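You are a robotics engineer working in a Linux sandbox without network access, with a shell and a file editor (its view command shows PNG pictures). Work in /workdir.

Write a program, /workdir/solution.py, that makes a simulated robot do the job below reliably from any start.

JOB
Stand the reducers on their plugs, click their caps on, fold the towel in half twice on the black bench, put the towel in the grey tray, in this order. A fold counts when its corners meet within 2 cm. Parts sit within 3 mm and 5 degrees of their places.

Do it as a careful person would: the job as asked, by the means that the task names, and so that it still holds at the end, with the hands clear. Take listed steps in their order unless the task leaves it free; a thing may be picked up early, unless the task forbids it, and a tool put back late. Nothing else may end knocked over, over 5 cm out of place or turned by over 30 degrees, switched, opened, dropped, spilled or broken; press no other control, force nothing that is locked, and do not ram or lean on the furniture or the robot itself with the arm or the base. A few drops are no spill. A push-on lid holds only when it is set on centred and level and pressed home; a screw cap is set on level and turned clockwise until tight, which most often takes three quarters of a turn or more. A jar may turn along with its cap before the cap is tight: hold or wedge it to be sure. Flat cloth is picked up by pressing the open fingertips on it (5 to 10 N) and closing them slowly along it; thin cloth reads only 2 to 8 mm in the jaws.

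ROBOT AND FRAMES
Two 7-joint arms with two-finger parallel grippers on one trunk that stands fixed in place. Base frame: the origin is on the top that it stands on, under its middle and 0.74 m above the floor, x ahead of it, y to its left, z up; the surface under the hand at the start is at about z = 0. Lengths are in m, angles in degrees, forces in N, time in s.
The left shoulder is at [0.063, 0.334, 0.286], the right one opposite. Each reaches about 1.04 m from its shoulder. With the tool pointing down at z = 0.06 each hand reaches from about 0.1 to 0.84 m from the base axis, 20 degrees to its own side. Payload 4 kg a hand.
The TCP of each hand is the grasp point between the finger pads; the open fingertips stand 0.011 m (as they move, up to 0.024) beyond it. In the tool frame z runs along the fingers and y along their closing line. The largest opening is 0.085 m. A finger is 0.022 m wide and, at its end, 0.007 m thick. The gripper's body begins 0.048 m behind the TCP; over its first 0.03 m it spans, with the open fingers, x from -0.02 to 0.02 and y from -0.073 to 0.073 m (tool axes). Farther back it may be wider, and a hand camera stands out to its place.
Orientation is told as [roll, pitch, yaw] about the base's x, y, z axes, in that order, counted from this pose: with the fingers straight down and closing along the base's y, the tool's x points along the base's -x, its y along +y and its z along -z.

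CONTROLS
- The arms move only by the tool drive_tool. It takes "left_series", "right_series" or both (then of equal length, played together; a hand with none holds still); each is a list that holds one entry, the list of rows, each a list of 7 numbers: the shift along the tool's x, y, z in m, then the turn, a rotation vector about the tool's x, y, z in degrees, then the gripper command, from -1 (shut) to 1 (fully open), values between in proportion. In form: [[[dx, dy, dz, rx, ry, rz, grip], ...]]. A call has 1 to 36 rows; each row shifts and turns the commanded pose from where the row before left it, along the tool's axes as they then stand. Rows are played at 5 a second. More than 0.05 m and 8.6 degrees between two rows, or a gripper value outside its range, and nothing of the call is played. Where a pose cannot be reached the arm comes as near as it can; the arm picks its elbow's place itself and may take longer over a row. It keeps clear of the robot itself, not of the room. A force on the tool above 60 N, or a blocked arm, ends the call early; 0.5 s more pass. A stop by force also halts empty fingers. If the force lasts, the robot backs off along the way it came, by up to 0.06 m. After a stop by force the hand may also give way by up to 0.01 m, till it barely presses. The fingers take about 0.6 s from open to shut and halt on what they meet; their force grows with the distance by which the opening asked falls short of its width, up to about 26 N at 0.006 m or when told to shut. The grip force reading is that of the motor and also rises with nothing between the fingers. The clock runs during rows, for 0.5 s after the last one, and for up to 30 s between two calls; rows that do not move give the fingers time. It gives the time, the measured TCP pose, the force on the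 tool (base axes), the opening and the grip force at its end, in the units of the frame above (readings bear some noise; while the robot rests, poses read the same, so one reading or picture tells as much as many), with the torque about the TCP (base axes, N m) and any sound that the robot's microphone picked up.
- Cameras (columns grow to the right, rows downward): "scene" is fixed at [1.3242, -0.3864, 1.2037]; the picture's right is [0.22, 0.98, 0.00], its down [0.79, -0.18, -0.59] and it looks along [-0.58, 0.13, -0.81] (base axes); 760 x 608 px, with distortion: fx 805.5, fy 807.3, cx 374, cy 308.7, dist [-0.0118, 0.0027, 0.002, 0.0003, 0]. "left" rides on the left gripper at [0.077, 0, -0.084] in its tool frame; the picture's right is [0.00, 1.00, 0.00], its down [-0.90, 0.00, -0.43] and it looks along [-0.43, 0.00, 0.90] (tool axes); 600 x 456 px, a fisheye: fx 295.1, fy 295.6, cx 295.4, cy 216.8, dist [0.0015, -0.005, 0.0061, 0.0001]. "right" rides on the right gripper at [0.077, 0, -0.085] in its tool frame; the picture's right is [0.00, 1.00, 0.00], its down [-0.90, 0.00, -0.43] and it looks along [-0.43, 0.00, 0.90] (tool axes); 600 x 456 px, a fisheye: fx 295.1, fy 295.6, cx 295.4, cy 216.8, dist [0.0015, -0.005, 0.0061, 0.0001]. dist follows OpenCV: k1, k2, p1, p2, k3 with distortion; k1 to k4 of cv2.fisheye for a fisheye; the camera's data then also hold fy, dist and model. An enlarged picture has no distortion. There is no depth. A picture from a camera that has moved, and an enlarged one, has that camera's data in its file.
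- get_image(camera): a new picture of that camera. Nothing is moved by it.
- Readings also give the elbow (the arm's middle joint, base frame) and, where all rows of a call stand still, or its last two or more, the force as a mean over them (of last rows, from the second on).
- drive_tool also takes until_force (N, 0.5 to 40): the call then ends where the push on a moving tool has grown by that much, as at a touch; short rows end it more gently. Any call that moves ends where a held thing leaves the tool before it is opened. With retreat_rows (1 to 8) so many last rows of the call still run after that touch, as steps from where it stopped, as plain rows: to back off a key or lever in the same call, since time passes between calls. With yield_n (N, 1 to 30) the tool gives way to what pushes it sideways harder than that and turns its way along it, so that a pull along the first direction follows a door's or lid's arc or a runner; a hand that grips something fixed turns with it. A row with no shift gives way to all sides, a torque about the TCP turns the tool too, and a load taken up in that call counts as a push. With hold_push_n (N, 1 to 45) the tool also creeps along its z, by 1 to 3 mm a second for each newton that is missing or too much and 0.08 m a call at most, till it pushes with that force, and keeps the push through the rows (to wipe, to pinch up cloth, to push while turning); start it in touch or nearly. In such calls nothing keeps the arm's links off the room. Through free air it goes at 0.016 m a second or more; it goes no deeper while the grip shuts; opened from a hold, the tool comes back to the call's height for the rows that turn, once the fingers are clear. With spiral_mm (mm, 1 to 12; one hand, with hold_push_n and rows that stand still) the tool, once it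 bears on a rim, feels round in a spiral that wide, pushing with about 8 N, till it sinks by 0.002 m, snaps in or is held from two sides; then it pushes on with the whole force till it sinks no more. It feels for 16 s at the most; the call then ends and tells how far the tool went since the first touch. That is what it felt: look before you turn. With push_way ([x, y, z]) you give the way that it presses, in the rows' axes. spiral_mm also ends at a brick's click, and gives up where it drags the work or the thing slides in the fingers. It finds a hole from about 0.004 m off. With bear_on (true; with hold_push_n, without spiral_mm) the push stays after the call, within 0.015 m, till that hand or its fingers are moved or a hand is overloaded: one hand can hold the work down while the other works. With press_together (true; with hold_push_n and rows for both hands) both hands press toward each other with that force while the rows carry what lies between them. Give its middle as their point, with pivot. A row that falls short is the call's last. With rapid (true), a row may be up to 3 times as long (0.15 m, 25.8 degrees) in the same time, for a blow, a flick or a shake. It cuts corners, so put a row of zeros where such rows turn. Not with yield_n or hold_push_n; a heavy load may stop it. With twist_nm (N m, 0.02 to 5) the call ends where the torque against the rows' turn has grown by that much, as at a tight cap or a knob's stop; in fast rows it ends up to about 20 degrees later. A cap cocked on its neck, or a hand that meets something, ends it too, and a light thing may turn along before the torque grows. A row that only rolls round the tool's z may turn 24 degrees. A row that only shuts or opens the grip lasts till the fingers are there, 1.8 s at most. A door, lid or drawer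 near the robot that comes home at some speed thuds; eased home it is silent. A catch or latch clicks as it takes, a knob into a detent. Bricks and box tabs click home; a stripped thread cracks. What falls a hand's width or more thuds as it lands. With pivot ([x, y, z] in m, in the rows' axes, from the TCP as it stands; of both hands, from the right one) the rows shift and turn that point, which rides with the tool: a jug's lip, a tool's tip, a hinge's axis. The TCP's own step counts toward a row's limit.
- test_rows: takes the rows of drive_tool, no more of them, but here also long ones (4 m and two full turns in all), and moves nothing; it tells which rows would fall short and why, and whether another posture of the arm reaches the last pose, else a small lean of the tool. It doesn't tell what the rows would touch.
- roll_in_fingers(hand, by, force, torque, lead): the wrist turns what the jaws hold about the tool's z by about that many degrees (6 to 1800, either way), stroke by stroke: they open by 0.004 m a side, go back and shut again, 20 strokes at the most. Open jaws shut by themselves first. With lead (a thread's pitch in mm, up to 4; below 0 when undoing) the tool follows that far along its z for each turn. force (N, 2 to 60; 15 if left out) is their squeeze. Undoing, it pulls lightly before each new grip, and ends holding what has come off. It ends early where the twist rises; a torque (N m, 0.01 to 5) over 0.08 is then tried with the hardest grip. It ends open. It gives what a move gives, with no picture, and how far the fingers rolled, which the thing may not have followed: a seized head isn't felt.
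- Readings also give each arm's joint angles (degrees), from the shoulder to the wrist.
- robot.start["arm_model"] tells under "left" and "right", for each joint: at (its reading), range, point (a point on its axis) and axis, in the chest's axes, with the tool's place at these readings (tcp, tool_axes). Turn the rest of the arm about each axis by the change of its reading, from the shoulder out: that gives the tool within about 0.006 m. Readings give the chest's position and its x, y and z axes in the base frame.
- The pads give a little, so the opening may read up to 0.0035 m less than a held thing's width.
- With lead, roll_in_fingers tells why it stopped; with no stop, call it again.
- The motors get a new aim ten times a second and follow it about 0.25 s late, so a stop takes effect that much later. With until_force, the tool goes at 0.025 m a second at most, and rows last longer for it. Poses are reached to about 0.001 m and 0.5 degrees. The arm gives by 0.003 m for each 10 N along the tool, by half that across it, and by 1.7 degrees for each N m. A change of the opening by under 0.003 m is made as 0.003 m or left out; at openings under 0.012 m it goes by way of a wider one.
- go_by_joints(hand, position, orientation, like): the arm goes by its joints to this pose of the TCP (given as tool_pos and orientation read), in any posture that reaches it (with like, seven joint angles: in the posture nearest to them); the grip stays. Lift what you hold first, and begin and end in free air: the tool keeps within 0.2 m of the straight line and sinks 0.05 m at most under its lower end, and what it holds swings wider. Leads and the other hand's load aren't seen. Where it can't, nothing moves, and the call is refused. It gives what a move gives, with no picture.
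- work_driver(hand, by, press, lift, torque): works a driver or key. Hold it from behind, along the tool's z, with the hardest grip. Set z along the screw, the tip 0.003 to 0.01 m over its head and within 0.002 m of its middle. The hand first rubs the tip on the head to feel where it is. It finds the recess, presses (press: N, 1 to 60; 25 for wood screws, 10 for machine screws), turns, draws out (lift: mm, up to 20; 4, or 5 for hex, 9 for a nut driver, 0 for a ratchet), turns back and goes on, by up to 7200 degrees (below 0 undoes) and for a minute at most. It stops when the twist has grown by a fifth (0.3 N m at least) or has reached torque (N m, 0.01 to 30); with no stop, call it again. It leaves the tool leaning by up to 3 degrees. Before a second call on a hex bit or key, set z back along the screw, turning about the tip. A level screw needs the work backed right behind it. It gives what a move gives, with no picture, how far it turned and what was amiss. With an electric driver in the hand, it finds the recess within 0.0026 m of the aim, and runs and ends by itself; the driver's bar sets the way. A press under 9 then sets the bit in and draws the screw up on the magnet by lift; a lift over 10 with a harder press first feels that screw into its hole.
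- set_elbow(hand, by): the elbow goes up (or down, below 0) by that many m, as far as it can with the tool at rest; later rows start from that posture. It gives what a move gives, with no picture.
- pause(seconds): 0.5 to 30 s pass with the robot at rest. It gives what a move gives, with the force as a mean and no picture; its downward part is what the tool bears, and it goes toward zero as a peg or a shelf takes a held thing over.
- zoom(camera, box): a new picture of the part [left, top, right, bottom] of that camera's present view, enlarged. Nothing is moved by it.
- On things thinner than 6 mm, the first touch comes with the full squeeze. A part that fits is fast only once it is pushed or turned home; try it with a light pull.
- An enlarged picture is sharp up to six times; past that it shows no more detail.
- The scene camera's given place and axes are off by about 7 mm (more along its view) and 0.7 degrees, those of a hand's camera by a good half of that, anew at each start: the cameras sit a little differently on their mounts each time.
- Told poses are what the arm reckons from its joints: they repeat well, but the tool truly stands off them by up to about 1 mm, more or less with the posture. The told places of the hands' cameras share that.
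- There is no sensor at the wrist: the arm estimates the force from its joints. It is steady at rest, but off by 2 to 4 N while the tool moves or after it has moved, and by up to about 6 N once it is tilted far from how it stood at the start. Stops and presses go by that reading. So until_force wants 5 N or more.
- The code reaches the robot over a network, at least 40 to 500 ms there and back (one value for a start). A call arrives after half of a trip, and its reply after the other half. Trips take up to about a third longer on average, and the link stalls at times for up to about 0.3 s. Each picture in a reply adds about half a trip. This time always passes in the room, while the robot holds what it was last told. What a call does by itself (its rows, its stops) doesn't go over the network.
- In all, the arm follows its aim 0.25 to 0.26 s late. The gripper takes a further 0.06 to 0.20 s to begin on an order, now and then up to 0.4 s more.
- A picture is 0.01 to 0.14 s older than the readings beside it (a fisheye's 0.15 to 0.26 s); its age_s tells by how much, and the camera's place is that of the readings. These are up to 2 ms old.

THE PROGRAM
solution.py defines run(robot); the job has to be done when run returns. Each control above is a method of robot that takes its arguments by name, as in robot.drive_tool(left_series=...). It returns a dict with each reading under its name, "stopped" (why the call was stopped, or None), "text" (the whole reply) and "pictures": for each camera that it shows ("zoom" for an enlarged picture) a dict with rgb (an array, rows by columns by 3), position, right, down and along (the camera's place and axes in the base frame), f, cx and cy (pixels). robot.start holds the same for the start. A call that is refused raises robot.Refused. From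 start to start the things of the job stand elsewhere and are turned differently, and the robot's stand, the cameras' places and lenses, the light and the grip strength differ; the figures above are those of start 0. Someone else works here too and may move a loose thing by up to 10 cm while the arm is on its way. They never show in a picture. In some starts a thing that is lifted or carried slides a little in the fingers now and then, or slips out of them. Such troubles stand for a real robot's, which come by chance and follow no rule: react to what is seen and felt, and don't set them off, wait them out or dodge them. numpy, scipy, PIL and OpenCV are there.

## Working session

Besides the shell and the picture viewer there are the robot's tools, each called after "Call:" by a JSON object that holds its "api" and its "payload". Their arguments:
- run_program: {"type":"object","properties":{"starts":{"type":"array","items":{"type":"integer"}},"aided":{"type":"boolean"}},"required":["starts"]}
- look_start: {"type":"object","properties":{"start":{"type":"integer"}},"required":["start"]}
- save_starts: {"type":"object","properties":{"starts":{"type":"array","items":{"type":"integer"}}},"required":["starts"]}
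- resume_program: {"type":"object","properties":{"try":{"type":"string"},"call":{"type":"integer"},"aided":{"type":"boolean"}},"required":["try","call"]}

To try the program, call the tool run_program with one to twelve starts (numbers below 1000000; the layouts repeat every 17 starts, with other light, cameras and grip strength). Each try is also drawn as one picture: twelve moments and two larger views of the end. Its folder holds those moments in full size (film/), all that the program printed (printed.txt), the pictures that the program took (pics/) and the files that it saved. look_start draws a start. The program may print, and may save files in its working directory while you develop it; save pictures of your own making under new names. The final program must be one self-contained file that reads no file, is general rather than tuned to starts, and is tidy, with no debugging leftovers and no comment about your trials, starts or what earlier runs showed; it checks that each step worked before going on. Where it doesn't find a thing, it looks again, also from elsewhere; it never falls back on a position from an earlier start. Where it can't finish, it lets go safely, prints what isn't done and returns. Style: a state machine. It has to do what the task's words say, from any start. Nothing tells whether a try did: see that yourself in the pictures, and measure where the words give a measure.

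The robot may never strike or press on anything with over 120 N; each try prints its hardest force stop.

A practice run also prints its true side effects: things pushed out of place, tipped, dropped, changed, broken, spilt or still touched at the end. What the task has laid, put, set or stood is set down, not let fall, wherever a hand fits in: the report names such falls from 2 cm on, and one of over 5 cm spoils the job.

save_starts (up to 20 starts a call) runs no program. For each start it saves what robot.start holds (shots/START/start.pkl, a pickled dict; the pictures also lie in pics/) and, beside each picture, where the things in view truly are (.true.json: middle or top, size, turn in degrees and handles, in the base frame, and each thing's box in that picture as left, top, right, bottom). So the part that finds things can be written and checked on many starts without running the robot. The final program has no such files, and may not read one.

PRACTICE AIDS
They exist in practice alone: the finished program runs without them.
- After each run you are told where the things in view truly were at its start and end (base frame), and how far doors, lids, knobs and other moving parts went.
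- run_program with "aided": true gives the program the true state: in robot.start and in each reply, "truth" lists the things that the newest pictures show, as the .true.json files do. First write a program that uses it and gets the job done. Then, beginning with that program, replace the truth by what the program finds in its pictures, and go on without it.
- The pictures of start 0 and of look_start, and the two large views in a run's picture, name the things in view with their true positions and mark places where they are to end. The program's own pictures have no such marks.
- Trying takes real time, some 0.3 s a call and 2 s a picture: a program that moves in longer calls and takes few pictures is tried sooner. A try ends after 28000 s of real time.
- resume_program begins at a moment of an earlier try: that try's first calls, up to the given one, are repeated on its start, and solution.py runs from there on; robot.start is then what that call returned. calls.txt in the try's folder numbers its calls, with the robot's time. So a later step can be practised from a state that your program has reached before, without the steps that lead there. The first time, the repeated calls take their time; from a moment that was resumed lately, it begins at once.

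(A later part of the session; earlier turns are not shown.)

View /workdir/view/sheet0.png

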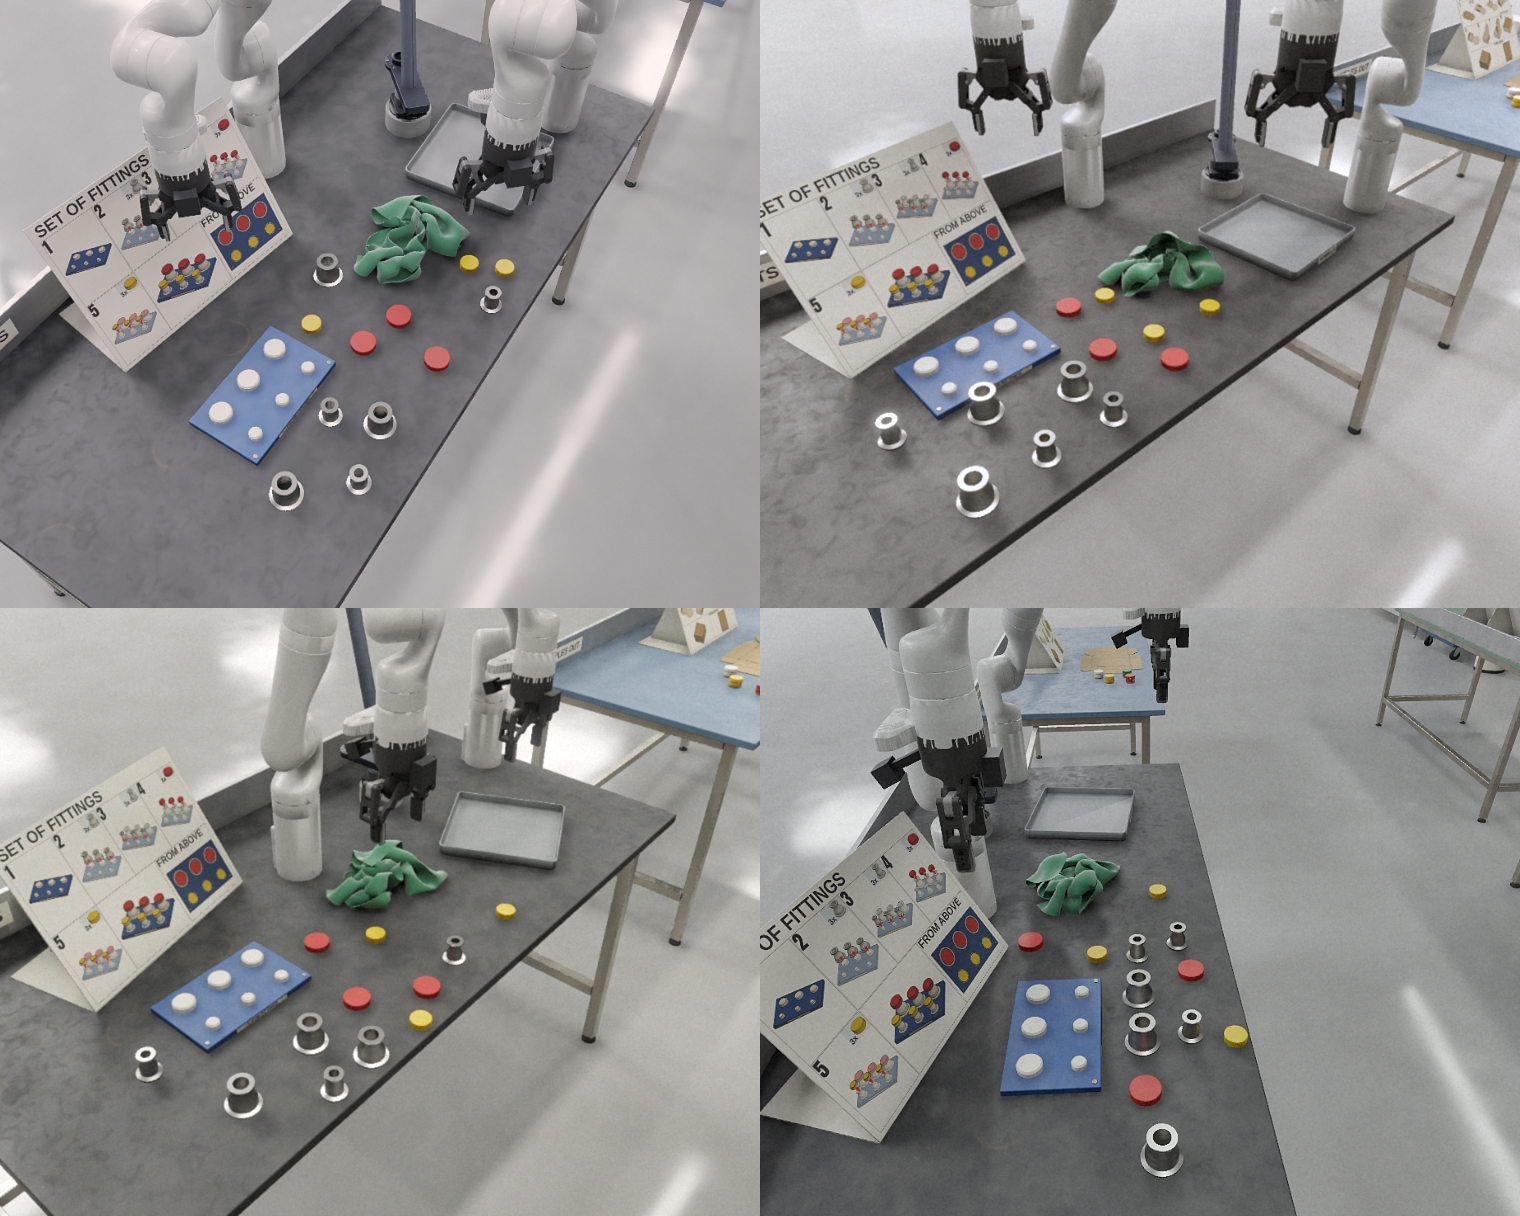

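View /workdir/view/sheet1.png

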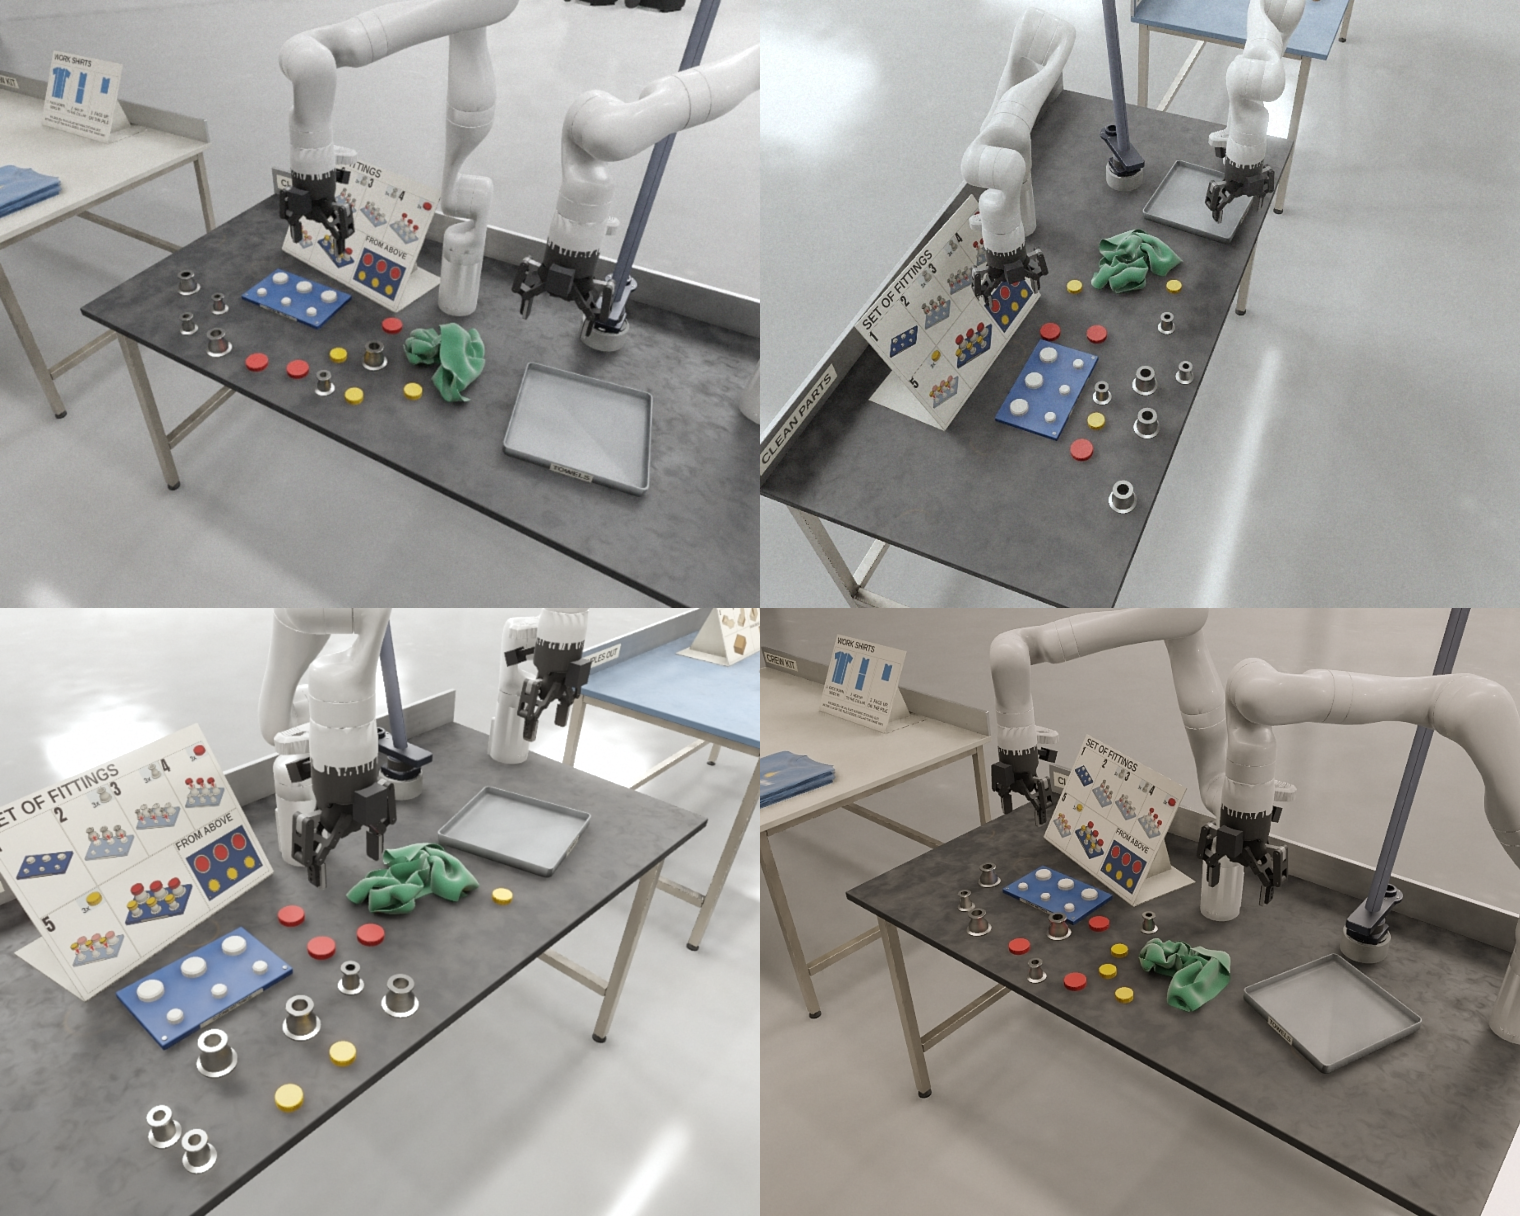

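View /workdir/view/sheet2.png

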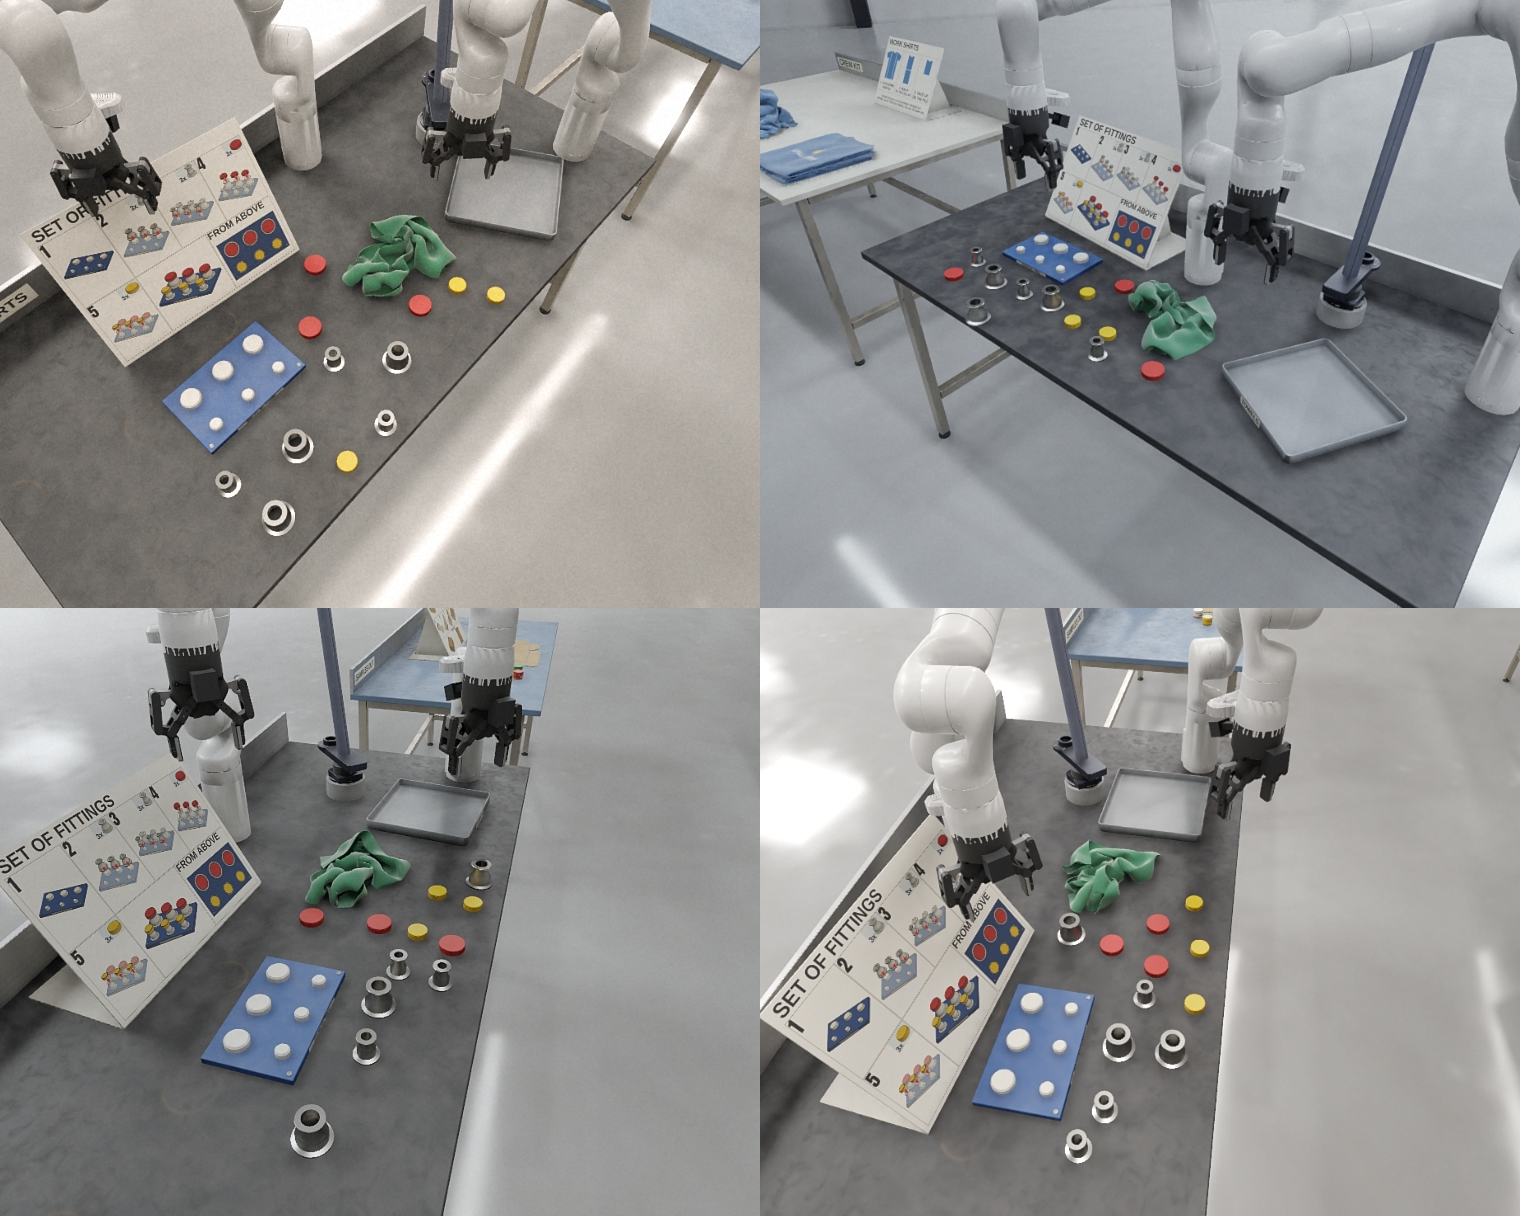

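View /workdir/view/sheet3.png

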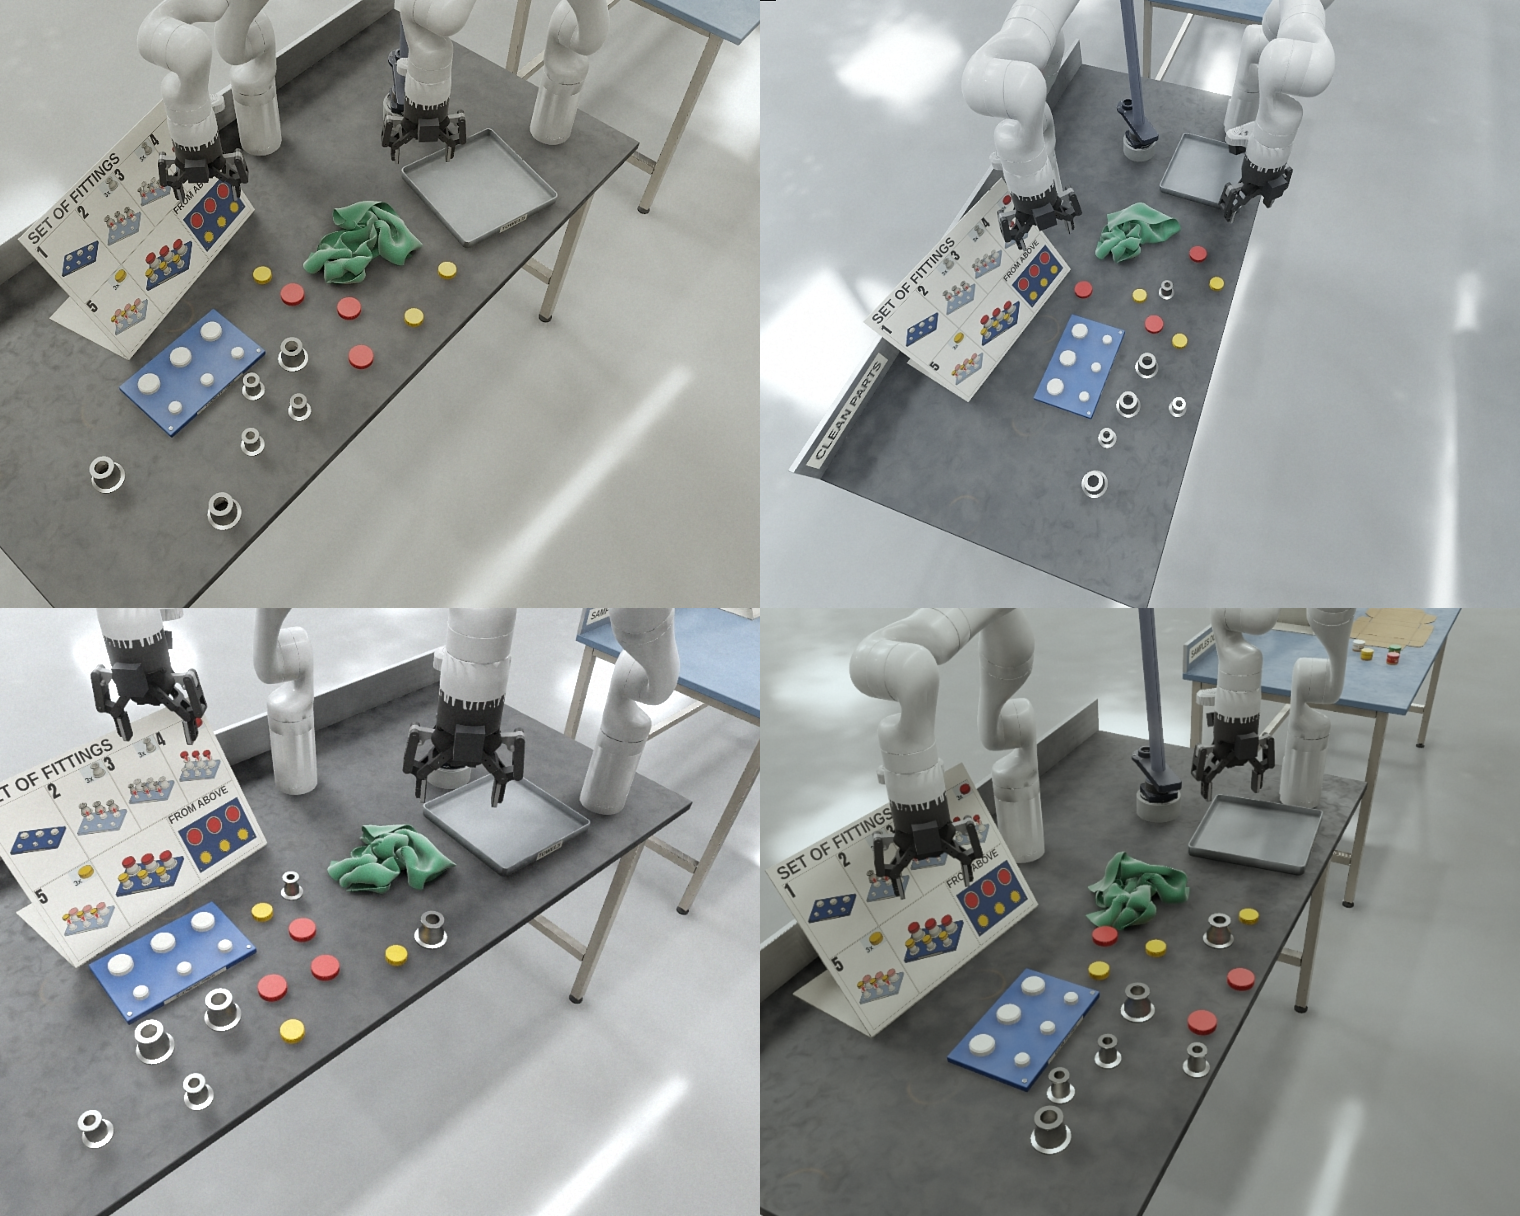

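```bash
cd /workdir; python3 -c "
import json,pickle
for n in range(17):
    t=json.load(open(f'shots/{n}/pics/000_scene.true.json'))['things']
    s=pickle.load(open(f'shots/{n}/start.pkl','rb'))
    p=s['pictures']['scene']
    print(n,'L',s['left_tool_pos'],s['left_orientation'],'R',s['right_tool_pos'],s['right_orientation'],'cam',p['position'],p['f'],p['rgb'].shape, s['pictures']['left']['f'],s['pictures']['left']['rgb'].shape,s['pictures']['left']['model'])
    print('   ',s['left_joint angles'],s['right_joint angles'])
    print('    parts',[(x['name'][0],x['centre'][:2]) for x in t if 'reducer' in x['name'] or 'cap' in x['name']])
    for x in t:
        if not('reducer' in x['name'] or 'cap' in x['name']):
            x.pop('box',0);x.pop('corners',0);print('   ',list(x.values()))
"; python3 -c "import numpy,scipy,cv2,PIL;print(numpy.__version__,scipy.__version__,cv2.__version__)"; python3 -c "import torch" ; python3 -c "import mujoco"; python3 -c "import matplotlib"; python3 -c "import sklearn"; which gcc g++ cc
```

```text
0 L [0.5435, -0.0062, 0.3123] [0.0, 0.0, 0.0] R [0.4606, -0.4659, 0.2706] [-0.1, 0.0, -0.1] cam [ 1.3242 -0.3864  1.2037] 805.5 (608, 760, 3) 295.1 (456, 600, 3) fisheye
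    [34.5, 40.8, -0.6, 46.0, 0.4, 93.1, 145.1] [16.5, 21.7, 49.9, 93.6, -17.2, 72.7, -143.5]
    parts [('l', [0.805, -0.401]), ('l', [0.718, -0.228]), ('l', [0.387, -0.254]), ('s', [0.684, -0.306]), ('s', [0.812, -0.285]), ('s', [0.52, 0.029]), ('r', [0.512, -0.146]), ('r', [0.616, -0.102]), ('r', [0.555, -0.222]), ('y', [0.495, -0.305]), ('y', [0.421, 0.016]), ('y', [0.446, 0.079])]
    ['towel', [0.345, -0.087, 0.021], 0.054, [[0.435, -0.16, 0.01], [0.35, -0.189, 0.001], [0.306, -0.098, 0.023], [0.37, 0.016, 0.001]], 0.27]
    ['black bench', [0.341, -0.225, 0.0], [1.48, 0.716], 135.0]
    ['towel tray', [0.153, 0.121, 0.004], [0.239, 0.239], 139.0]
    ['fittings leaflet', [0.32, -0.529, 0.133], [0.42, 0.193, 0.265], 127.0, 0, [0.0, 0.265]]
1 L [0.542, 0.0373, 0.3476] [0.0, 0.0, 0.0] R [0.4221, -0.4036, 0.3124] [0.0, 0.0, 0.0] cam [ 1.4144 -0.1643  0.6806] 634.9 (608, 760, 3) 295.1 (456, 600, 3) fisheye
    [25.2, 37.6, -14.8, 46.7, 9.0, 96.6, 144.0] [48.8, 22.2, 84.6, 97.4, -22.4, 81.1, -141.0]
    parts [('l', [0.919, -0.383]), ('l', [0.763, -0.408]), ('l', [0.711, -0.279]), ('s', [0.845, -0.304]), ('s', [0.821, -0.53]), ('s', [0.766, -0.215]), ('r', [0.618, -0.243]), ('r', [0.638, -0.123]), ('r', [0.502, -0.314]), ('y', [0.463, -0.251]), ('y', [0.492, -0.057]), ('y', [0.571, -0.158])]
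    ['towel', [0.381, -0.154, 0.027], 0.094, [[0.456, -0.217, 0.001], [0.369, -0.261, 0.001], [0.374, -0.218, 0.033], [0.412, -0.032, 0.001]], 0.22]
    ['black bench', [0.376, -0.26, 0.0], [1.48, 0.716], 135.0]
    ['towel tray', [0.229, 0.1, 0.004], [0.239, 0.239], 139.0]
    ['fittings leaflet', [0.471, -0.613, 0.133], [0.42, 0.193, 0.265], 149.0, 0, [0.0, 0.265]]
2 L [0.3748, -0.0327, 0.262] [0.0, 0.0, 0.0] R [0.421, -0.464, 0.304] [0.0, 0.0, 0.0] cam [ 1.0836 -1.3003  0.9222] 811.3 (608, 760, 3) 295.1 (456, 600, 3) fisheye
    [46.9, 25.5, -3.0, 82.0, 1.4, 72.6, 129.9] [16.1, 13.3, 46.2, 95.6, -9.9, 75.3, -148.1]
    parts [('l', [0.432, -0.819]), ('l', [0.419, -0.666]), ('l', [0.509, -0.626]), ('s', [0.516, -0.716]), ('s', [0.28, -0.871]), ('s', [0.468, -0.353]), ('r', [0.412, -0.549]), ('r', [0.482, -0.451]), ('r', [0.259, -0.486]), ('y', [0.464, -0.183]), ('y', [0.523, -0.52]), ('y', [0.325, -0.4])]
    ['towel', [0.225, -0.264, 0.02], 0.059, [[0.233, -0.366, 0.004], [0.154, -0.35, 0.001], [0.197, -0.264, 0.032], [0.272, -0.164, 0.001]], 0.25]
    ['black bench', [0.182, -0.35, 0.0], [1.48, 0.716], 90.0]
    ['towel tray', [0.298, 0.062, 0.004], [0.239, 0.239], 116.0]
    ['grey tray', [0.298, 0.062, 0.013], [0.245, 0.245, 0.025], 116.0, 0, [0.0, 0.025]]
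3 L [0.4534, -0.0773, 0.3513] [0.0, 0.0, 0.0] R [0.1694, -0.6627, 0.3363] [0.0, 0.0, -0.2] cam [ 0.3533 -1.3473  0.7129] 614.0 (608, 760, 3) 295.1 (456, 600, 3) fisheye
    [49.0, 37.1, 8.0, 45.7, -4.9, 97.4, 136.7] [-45.6, 5.5, 29.6, 95.9, -2.7, 79.4, -104.7]
    parts [('l', [0.396, -0.897]), ('l', [0.381, -0.7]), ('l', [0.381, -0.6]), ('s', [0.383, -0.493]), ('s', [0.457, -0.688]), ('s', [0.459, -0.463]), ('r', [0.474, -0.544]), ('r', [0.381, -0.794]), ('r', [0.186, -0.447]), ('y', [0.525, -0.701]), ('y', [0.435, -0.294]), ('y', [0.31, -0.49])]
    ['towel', [0.259, -0.266, 0.024], 0.068, [[0.273, -0.362, 0.005], [0.185, -0.32, 0.001], [0.225, -0.287, 0.043], [0.323, -0.181, 0.001]], 0.23]
    ['black bench', [0.182, -0.35, 0.0], [1.48, 0.716], 90.0]
    ['towel tray', [0.271, 0.064, 0.004], [0.239, 0.239], 82.0]
    ['fittings leaflet', [-0.006, -0.629, 0.133], [0.42, 0.193, 0.265], 73.0, 0, [0.0, 0.265]]
4 L [0.3735, -0.0436, 0.2773] [0.0, 0.0, 0.0] R [0.4067, -0.4777, 0.3002] [-0.1, -0.1, 0.0] cam [1.1435 0.0845 0.8322] 580.3 (608, 760, 3) 295.1 (456, 600, 3) fisheye
    [53.4, 25.7, 5.7, 78.7, -2.5, 75.7, 132.3] [16.2, 12.4, 48.9, 97.7, -9.7, 74.2, -145.3]
    parts [('l', [0.485, -0.706]), ('l', [0.343, -0.394]), ('l', [0.354, -0.932]), ('s', [0.378, -0.805]), ('s', [0.465, -0.438]), ('s', [0.471, -0.812]), ('r', [0.451, -0.515]), ('r', [0.479, -0.602]), ('r', [0.22, -0.42]), ('y', [0.37, -0.468]), ('y', [0.381, -0.279]), ('y', [0.454, -0.373])]
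    ['towel', [0.26, -0.267, 0.023], 0.081, [[0.268, -0.365, 0.008], [0.173, -0.339, 0.001], [0.266, -0.29, 0.039], [0.34, -0.172, 0.004]], 0.23]
    ['black bench', [0.182, -0.35, 0.0], [1.48, 0.716], 90.0]
    ['towel tray', [0.295, 0.031, 0.004], [0.239, 0.239], 99.0]
    ['grey tray', [0.295, 0.031, 0.013], [0.245, 0.245, 0.025], 99.0, 0, [0.0, 0.025]]
5 L [0.5432, 0.0098, 0.3186] [0.0, 0.0, 0.0] R [0.5253, -0.4797, 0.2657] [0.0, 0.0, 0.0] cam [ 1.5934 -0.7275  1.4226] 811.3 (608, 760, 3) 295.1 (456, 600, 3) fisheye
    [28.3, 39.9, -12.9, 47.5, 8.3, 93.3, 142.2] [11.1, 31.4, 48.8, 81.0, -23.7, 78.1, -141.6]
    parts [('l', [0.759, -0.291]), ('l', [0.892, -0.407]), ('l', [0.658, -0.248]), ('s', [0.649, -0.346]), ('s', [0.53, -0.133]), ('s', [0.674, -0.159]), ('r', [0.756, -0.438]), ('r', [0.435, -0.384]), ('r', [0.486, -0.289]), ('y', [0.703, -0.383]), ('y', [0.326, -0.28]), ('y', [0.424, -0.06])]
    ['towel', [0.314, -0.123, 0.021], 0.053, [[0.387, -0.198, 0.008], [0.296, -0.216, 0.001], [0.27, -0.134, 0.039], [0.33, -0.026, 0.002]], 0.27]
    ['black bench', [0.305, -0.26, 0.0], [1.48, 0.716], 135.0]
    ['towel tray', [0.177, 0.146, 0.004], [0.239, 0.239], 131.0]
    ['fittings leaflet', [0.383, -0.584, 0.133], [0.42, 0.193, 0.265], 131.0, 0, [0.0, 0.265]]
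6 L [0.3745, -0.0344, 0.2759] [0.0, 0.0, 0.1] R [0.4427, -0.5491, 0.2641] [0.0, 0.0, 0.0] cam [ 0.9644 -0.9972  0.7213] 661.6 (608, 760, 3) 295.1 (456, 600, 3) fisheye
    [36.6, 26.5, -19.7, 79.5, 8.9, 75.5, 123.3] [-6.8, 21.7, 33.0, 90.6, -12.3, 71.4, -138.1]
    parts [('l', [0.386, -0.745]), ('l', [0.415, -0.62]), ('l', [0.482, -0.485]), ('s', [0.438, -0.855]), ('s', [0.402, -0.513]), ('s', [0.496, -0.842]), ('r', [0.337, -0.411]), ('r', [0.205, -0.477]), ('r', [0.306, -0.492]), ('y', [0.504, -0.712]), ('y', [0.423, -0.163]), ('y', [0.497, -0.613])]
    ['towel', [0.283, -0.255, 0.021], 0.054, [[0.295, -0.371, 0.01], [0.214, -0.331, 0.001], [0.247, -0.236, 0.023], [0.373, -0.2, 0.001]], 0.27]
    ['black bench', [0.182, -0.35, 0.0], [1.48, 0.716], 90.0]
    ['towel tray', [0.299, 0.037, 0.004], [0.239, 0.239], 105.0]
    ['grey tray', [0.299, 0.037, 0.013], [0.245, 0.245, 0.025], 105.0, 0, [0.0, 0.025]]
7 L [0.4544, -0.0752, 0.352] [0.0, -0.1, 0.1] R [0.401, -0.6018, 0.3003] [0.1, 0.1, 0.0] cam [1.3335 0.393  0.9661] 742.0 (608, 760, 3) 295.1 (456, 600, 3) fisheye
    [48.9, 36.9, 8.0, 46.1, -4.7, 97.2, 136.8] [-27.5, 18.3, 15.7, 86.1, -5.0, 76.4, -136.4]
    parts [('l', [0.459, -0.72]), ('l', [0.303, -0.852]), ('l', [0.361, -0.566]), ('s', [0.415, -0.811]), ('s', [0.225, -0.416]), ('s', [0.505, -0.497]), ('r', [0.455, -0.595]), ('r', [0.283, -0.513]), ('r', [0.472, -0.419]), ('y', [0.405, -0.388]), ('y', [0.444, -0.314]), ('y', [0.334, -0.413])]
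    ['towel', [0.306, -0.268, 0.022], 0.058, [[0.329, -0.367, 0.008], [0.241, -0.337, 0.001], [0.268, -0.276, 0.035], [0.402, -0.186, 0.001]], 0.24]
    ['black bench', [0.182, -0.35, 0.0], [1.48, 0.716], 90.0]
    ['towel tray', [0.239, 0.032, 0.004], [0.239, 0.239], 67.0]
    ['grey tray', [0.239, 0.032, 0.013], [0.245, 0.245, 0.025], 67.0, 0, [0.0, 0.025]]
8 L [0.3755, -0.0168, 0.2545] [0.1, 0.1, 0.1] R [0.4697, -0.5773, 0.3003] [0.0, -0.1, 0.0] cam [ 1.0898 -0.2055  0.9804] 563.6 (608, 760, 3) 295.1 (456, 600, 3) fisheye
    [49.9, 24.2, 3.5, 85.4, -1.6, 70.5, 133.8] [-9.8, 25.6, 34.3, 78.3, -14.3, 80.4, -136.3]
    parts [('l', [0.777, -0.325]), ('l', [0.894, -0.355]), ('l', [0.616, -0.139]), ('s', [0.837, -0.441]), ('s', [0.613, -0.259]), ('s', [0.743, -0.168]), ('r', [0.387, -0.297]), ('r', [0.497, -0.084]), ('r', [0.538, -0.306]), ('y', [0.807, -0.238]), ('y', [0.48, 0.073]), ('y', [0.453, -0.003])]
    ['towel', [0.38, -0.122, 0.021], 0.054, [[0.47, -0.195, 0.01], [0.385, -0.224, 0.001], [0.341, -0.134, 0.023], [0.405, -0.019, 0.001]], 0.27]
    ['black bench', [0.376, -0.26, 0.0], [1.48, 0.716], 135.0]
    ['towel tray', [0.195, 0.14, 0.004], [0.239, 0.239], 163.0]
    ['fittings leaflet', [0.4, -0.555, 0.133], [0.42, 0.193, 0.265], 129.0, 0, [0.0, 0.265]]
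9 L [0.3732, -0.0493, 0.282] [0.0, 0.0, 0.0] R [0.3845, -0.5369, 0.3032] [0.0, -0.1, 0.0] cam [1.0945 0.3376 0.7726] 580.0 (608, 760, 3) 295.1 (456, 600, 3) fisheye
    [53.4, 26.1, 4.9, 77.2, -2.2, 76.8, 131.5] [-7.4, 11.7, 31.4, 95.5, -6.3, 74.5, -140.1]
    parts [('l', [0.53, -0.609]), ('l', [0.415, -0.693]), ('l', [0.389, -0.52]), ('s', [0.404, -0.6]), ('s', [0.384, -0.806]), ('s', [0.451, -0.317]), ('r', [0.419, -0.197]), ('r', [0.461, -0.799]), ('r', [0.23, -0.438]), ('y', [0.408, -0.434]), ('y', [0.308, -0.486]), ('y', [0.39, -0.346])]
    ['towel', [0.261, -0.285, 0.022], 0.069, [[0.268, -0.388, 0.006], [0.189, -0.345, 0.001], [0.216, -0.27, 0.03], [0.358, -0.211, 0.001]], 0.28]
    ['black bench', [0.182, -0.35, 0.0], [1.48, 0.716], 90.0]
    ['towel tray', [0.29, 0.07, 0.004], [0.239, 0.239], 60.0]
    ['grey tray', [0.29, 0.07, 0.013], [0.245, 0.245, 0.025], 60.0, 0, [0.0, 0.025]]
10 L [0.5429, -0.0162, 0.2833] [-0.1, 0.1, 0.0] R [0.4048, -0.424, 0.3461] [0.0, -0.1, 0.0] cam [ 1.2817 -0.6174  0.6848] 594.0 (608, 760, 3) 295.1 (456, 600, 3) fisheye
    [27.9, 43.1, -19.3, 49.1, 13.0, 89.5, 137.6] [40.0, 9.6, 66.2, 94.0, -8.9, 82.1, -153.0]
    parts [('l', [0.869, -0.485]), ('l', [0.707, -0.298]), ('l', [0.504, 0.052]), ('s', [0.784, -0.361]), ('s', [0.712, -0.183]), ('s', [0.656, -0.231]), ('r', [0.647, -0.115]), ('r', [0.452, -0.299]), ('r', [0.531, -0.198]), ('y', [0.565, -0.009]), ('y', [0.585, -0.148]), ('y', [0.5, -0.048])]
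    ['towel', [0.371, -0.172, 0.022], 0.076, [[0.442, -0.242, 0.001], [0.353, -0.258, 0.001], [0.329, -0.217, 0.019], [0.363, -0.066, 0.001]], 0.25]
    ['black bench', [0.376, -0.26, 0.0], [1.48, 0.716], 135.0]
    ['towel tray', [0.208, 0.125, 0.004], [0.239, 0.239], 130.0]
    ['fittings leaflet', [0.355, -0.563, 0.133], [0.42, 0.193, 0.265], 130.0, 0, [0.0, 0.265]]
11 L [0.5435, 0.0028, 0.2921] [0.0, 0.0, 0.0] R [0.4689, -0.4157, 0.2462] [0.0, 0.0, 0.0] cam [ 1.0688 -0.5757  0.8444] 555.9 (608, 760, 3) 295.1 (456, 600, 3) fisheye
    [26.7, 41.1, -17.7, 51.1, 11.5, 89.2, 139.6] [31.4, 27.1, 64.0, 97.7, -25.5, 71.6, -141.5]
    parts [('l', [0.718, -0.266]), ('l', [0.658, -0.332]), ('l', [0.396, -0.272]), ('s', [0.737, -0.41]), ('s', [0.765, -0.474]), ('s', [0.603, -0.24]), ('r', [0.475, -0.116]), ('r', [0.558, -0.182]), ('r', [0.467, -0.222]), ('y', [0.665, -0.175]), ('y', [0.471, -0.02]), ('y', [0.571, -0.087])]
    ['towel', [0.303, -0.138, 0.022], 0.074, [[0.373, -0.204, 0.001], [0.292, -0.221, 0.001], [0.263, -0.143, 0.025], [0.309, -0.012, 0.001]], 0.26]
    ['black bench', [0.305, -0.26, 0.0], [1.48, 0.716], 135.0]
    ['towel tray', [0.151, 0.117, 0.004], [0.239, 0.239], 134.0]
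    ['fittings leaflet', [0.408, -0.551, 0.133], [0.42, 0.193, 0.265], 130.0, 0, [0.0, 0.265]]
12 L [0.3754, -0.0119, 0.254] [0.0, 0.0, -0.1] R [0.4428, -0.3909, 0.2473] [0.0, 0.0, 0.0] cam [ 1.4185 -0.1882  1.2962] 811.3 (608, 760, 3) 295.1 (456, 600, 3) fisheye
    [49.5, 23.8, 3.5, 86.2, -1.5, 70.1, 134.3] [38.1, 22.2, 64.8, 102.9, -21.5, 68.6, -146.8]
    parts [('l', [0.925, -0.378]), ('l', [0.635, -0.263]), ('l', [0.851, -0.576]), ('s', [0.805, -0.334]), ('s', [0.698, -0.334]), ('s', [0.744, -0.252]), ('r', [0.531, -0.154]), ('r', [0.641, -0.137]), ('r', [0.492, -0.262]), ('y', [0.442, -0.321]), ('y', [0.45, 0.047]), ('y', [0.559, -0.03])]
    ['towel', [0.38, -0.122, 0.021], 0.054, [[0.47, -0.195, 0.01], [0.385, -0.224, 0.001], [0.341, -0.134, 0.023], [0.405, -0.019, 0.001]], 0.27]
    ['black bench', [0.376, -0.26, 0.0], [1.48, 0.716], 135.0]
    ['towel tray', [0.233, 0.138, 0.004], [0.239, 0.239], 119.0]
    ['fittings leaflet', [0.393, -0.534, 0.133], [0.42, 0.193, 0.265], 148.0, 0, [0.0, 0.265]]
13 L [0.5429, -0.0226, 0.3063] [0.0, 0.0, 0.0] R [0.4484, -0.424, 0.3397] [0.1, 0.0, 0.1] cam [ 1.0006 -0.5076  1.0388] 460.1 (608, 760, 3) 295.1 (456, 600, 3) fisheye
    [29.9, 43.6, -17.2, 43.4, 11.8, 94.2, 138.4] [37.4, 22.1, 74.5, 88.1, -21.4, 86.1, -142.4]
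    parts [('l', [0.842, -0.524]), ('l', [0.721, -0.386]), ('l', [0.656, -0.306]), ('s', [0.776, -0.288]), ('s', [0.767, -0.46]), ('s', [0.494, -0.168]), ('r', [0.428, -0.035]), ('r', [0.564, -0.239]), ('r', [0.394, -0.358]), ('y', [0.632, -0.204]), ('y', [0.531, -0.038]), ('y', [0.475, -0.235])]
    ['towel', [0.29, -0.171, 0.022], 0.062, [[0.358, -0.247, 0.006], [0.266, -0.261, 0.001], [0.274, -0.228, 0.034], [0.297, -0.058, 0.001]], 0.24]
    ['black bench', [0.305, -0.26, 0.0], [1.48, 0.716], 135.0]
    ['towel tray', [0.185, 0.146, 0.004], [0.239, 0.239], 133.0]
    ['fittings leaflet', [0.356, -0.592, 0.133], [0.42, 0.193, 0.265], 124.0, 0, [0.0, 0.265]]
14 L [0.5427, -0.0132, 0.3361] [0.0, 0.0, -0.2] R [0.4503, -0.4371, 0.343] [-0.1, -0.1, 0.0] cam [ 1.2475 -0.0623  0.836 ] 657.6 (608, 760, 3) 295.1 (456, 600, 3) fisheye
    [35.2, 42.0, -0.2, 39.3, 0.1, 98.7, 144.8] [31.0, 19.4, 65.7, 86.8, -17.7, 85.1, -145.1]
    parts [('l', [0.748, -0.422]), ('l', [0.683, -0.338]), ('l', [0.487, -0.025]), ('s', [0.884, -0.457]), ('s', [0.819, -0.338]), ('s', [0.403, -0.279]), ('r', [0.497, -0.245]), ('r', [0.625, -0.272]), ('r', [0.576, -0.195]), ('y', [0.703, -0.227]), ('y', [0.539, -0.081]), ('y', [0.463, -0.321])]
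    ['towel', [0.316, -0.113, 0.021], 0.059, [[0.396, -0.181, 0.009], [0.31, -0.22, 0.001], [0.275, -0.141, 0.037], [0.31, 0.001, 0.001]], 0.26]
    ['black bench', [0.305, -0.26, 0.0], [1.48, 0.716], 135.0]
    ['towel tray', [0.156, 0.117, 0.004], [0.239, 0.239], 132.0]
    ['fittings leaflet', [0.389, -0.552, 0.133], [0.42, 0.193, 0.265], 144.0, 0, [0.0, 0.265]]
15 L [0.3763, -0.0083, 0.2445] [0.0, -0.1, 0.1] R [0.5193, -0.5433, 0.2611] [-0.1, 0.0, 0.1] cam [ 1.5216 -0.587   0.9108] 811.3 (608, 760, 3) 295.1 (456, 600, 3) fisheye
    [30.8, 26.2, -24.2, 87.1, 11.2, 69.0, 123.2] [-0.5, 32.5, 42.3, 77.7, -21.6, 77.9, -137.2]
    parts [('l', [0.803, -0.463]), ('l', [0.477, -0.065]), ('l', [0.604, -0.265]), ('s', [0.689, -0.344]), ('s', [0.73, -0.429]), ('s', [0.751, -0.224]), ('r', [0.67, -0.179]), ('r', [0.404, -0.257]), ('r', [0.596, -0.077]), ('y', [0.492, -0.296]), ('y', [0.469, -0.183]), ('y', [0.439, 0.014])]
    ['towel', [0.315, -0.174, 0.024], 0.088, [[0.394, -0.224, 0.009], [0.325, -0.27, 0.001], [0.318, -0.232, 0.042], [0.305, -0.05, 0.001]], 0.21]
    ['black bench', [0.305, -0.26, 0.0], [1.48, 0.716], 135.0]
    ['towel tray', [0.178, 0.16, 0.004], [0.239, 0.239], 141.0]
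    ['fittings leaflet', [0.318, -0.573, 0.133], [0.42, 0.193, 0.265], 128.0, 0, [0.0, 0.265]]
16 L [0.3769, 0.0009, 0.2606] [-0.1, -0.1, 0.0] R [0.43, -0.333, 0.3022] [0.0, -0.1, 0.0] cam [ 1.0749 -0.4914  0.9588] 550.4 (608, 760, 3) 295.1 (456, 600, 3) fisheye
    [43.6, 22.4, -3.4, 87.1, 1.4, 70.4, 132.8] [-54.6, 38.7, -93.9, 95.7, 38.6, 88.0, 138.0]
    parts [('l', [0.915, -0.415]), ('l', [0.712, -0.352]), ('l', [0.755, -0.267]), ('s', [0.874, -0.313]), ('s', [0.821, -0.226]), ('s', [0.721, -0.135]), ('r', [0.677, -0.196]), ('r', [0.485, -0.305]), ('r', [0.58, -0.266]), ('y', [0.573, -0.166]), ('y', [0.632, -0.085]), ('y', [0.48, -0.012])]
    ['towel', [0.385, -0.14, 0.025], 0.087, [[0.456, -0.205, 0.002], [0.378, -0.244, 0.001], [0.396, -0.186, 0.025], [0.366, -0.037, 0.001]], 0.24]
    ['black bench', [0.376, -0.26, 0.0], [1.48, 0.716], 135.0]
    ['towel tray', [0.218, 0.137, 0.004], [0.239, 0.239], 151.0]
    ['grey tray', [0.218, 0.137, 0.013], [0.245, 0.245, 0.025], 151.0, 0, [0.0, 0.025]]
2.3.5 1.16.1 4.12.0Traceback (most recent call last):
  File "<string>", line 1, in <module>
    import torch
ModuleNotFoundError: No module named 'torch'
Traceback (most recent call last):
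  File "<string>", line 1, in <module>
    import matplotlib
ModuleNotFoundError: No module named 'matplotlib'
Traceback (most recent call last):
  File "<string>", line 1, in <module>
    import sklearn
ModuleNotFoundError: No module named 'sklearn'
which: no gcc in (/usr/local/sbin:/usr/local/bin:/usr/sbin:/usr/bin:/sbin:/bin)
which: no g++ in (/usr/local/sbin:/usr/local/bin:/usr/sbin:/usr/bin:/sbin:/bin)
which: no cc in (/usr/local/sbin:/usr/local/bin:/usr/sbin:/usr/bin:/sbin:/bin)
```

Call:
{"api": "look_start", "payload": {"start": 4}}

```text
time: 0.0
left_tool_pos: [0.3735, -0.0436, 0.2773]
left_orientation: [0.0, 0.0, 0.0]
left_force: [0.0, 0.0, 0.0]
left_wrist_torque: [0.0, 0.0, 0.0]
left_width: 0.0851
left_grip_force: 0.1
left_joint angles: [53.4, 25.7, 5.7, 78.7, -2.5, 75.7, 132.3]
left_elbow: [0.1729, 0.1861, 0.6649]
right_tool_pos: [0.4067, -0.4777, 0.3002]
right_orientation: [-0.1, -0.1, 0.0]
right_force: [0.0, 0.0, 0.0]
right_wrist_torque: [0.0, 0.0, 0.0]
right_width: 0.0851
right_grip_force: 0.0
right_joint angles: [16.2, 12.4, 48.9, 97.7, -9.7, 74.2, -145.3]
right_elbow: [0.1529, -0.3109, 0.696]
chest position: [-0.0, 0.0002, 0.2858]
chest axes: [[1.0, 0.0, 0.0], [0.0, 1.0, 0.0], [0.0, 0.0, 1.0]]
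pictures: runs/002_start4/pics/000_scene.png, runs/002_start4/pics/000_right.png, runs/002_start4/pics/000_left.png
```

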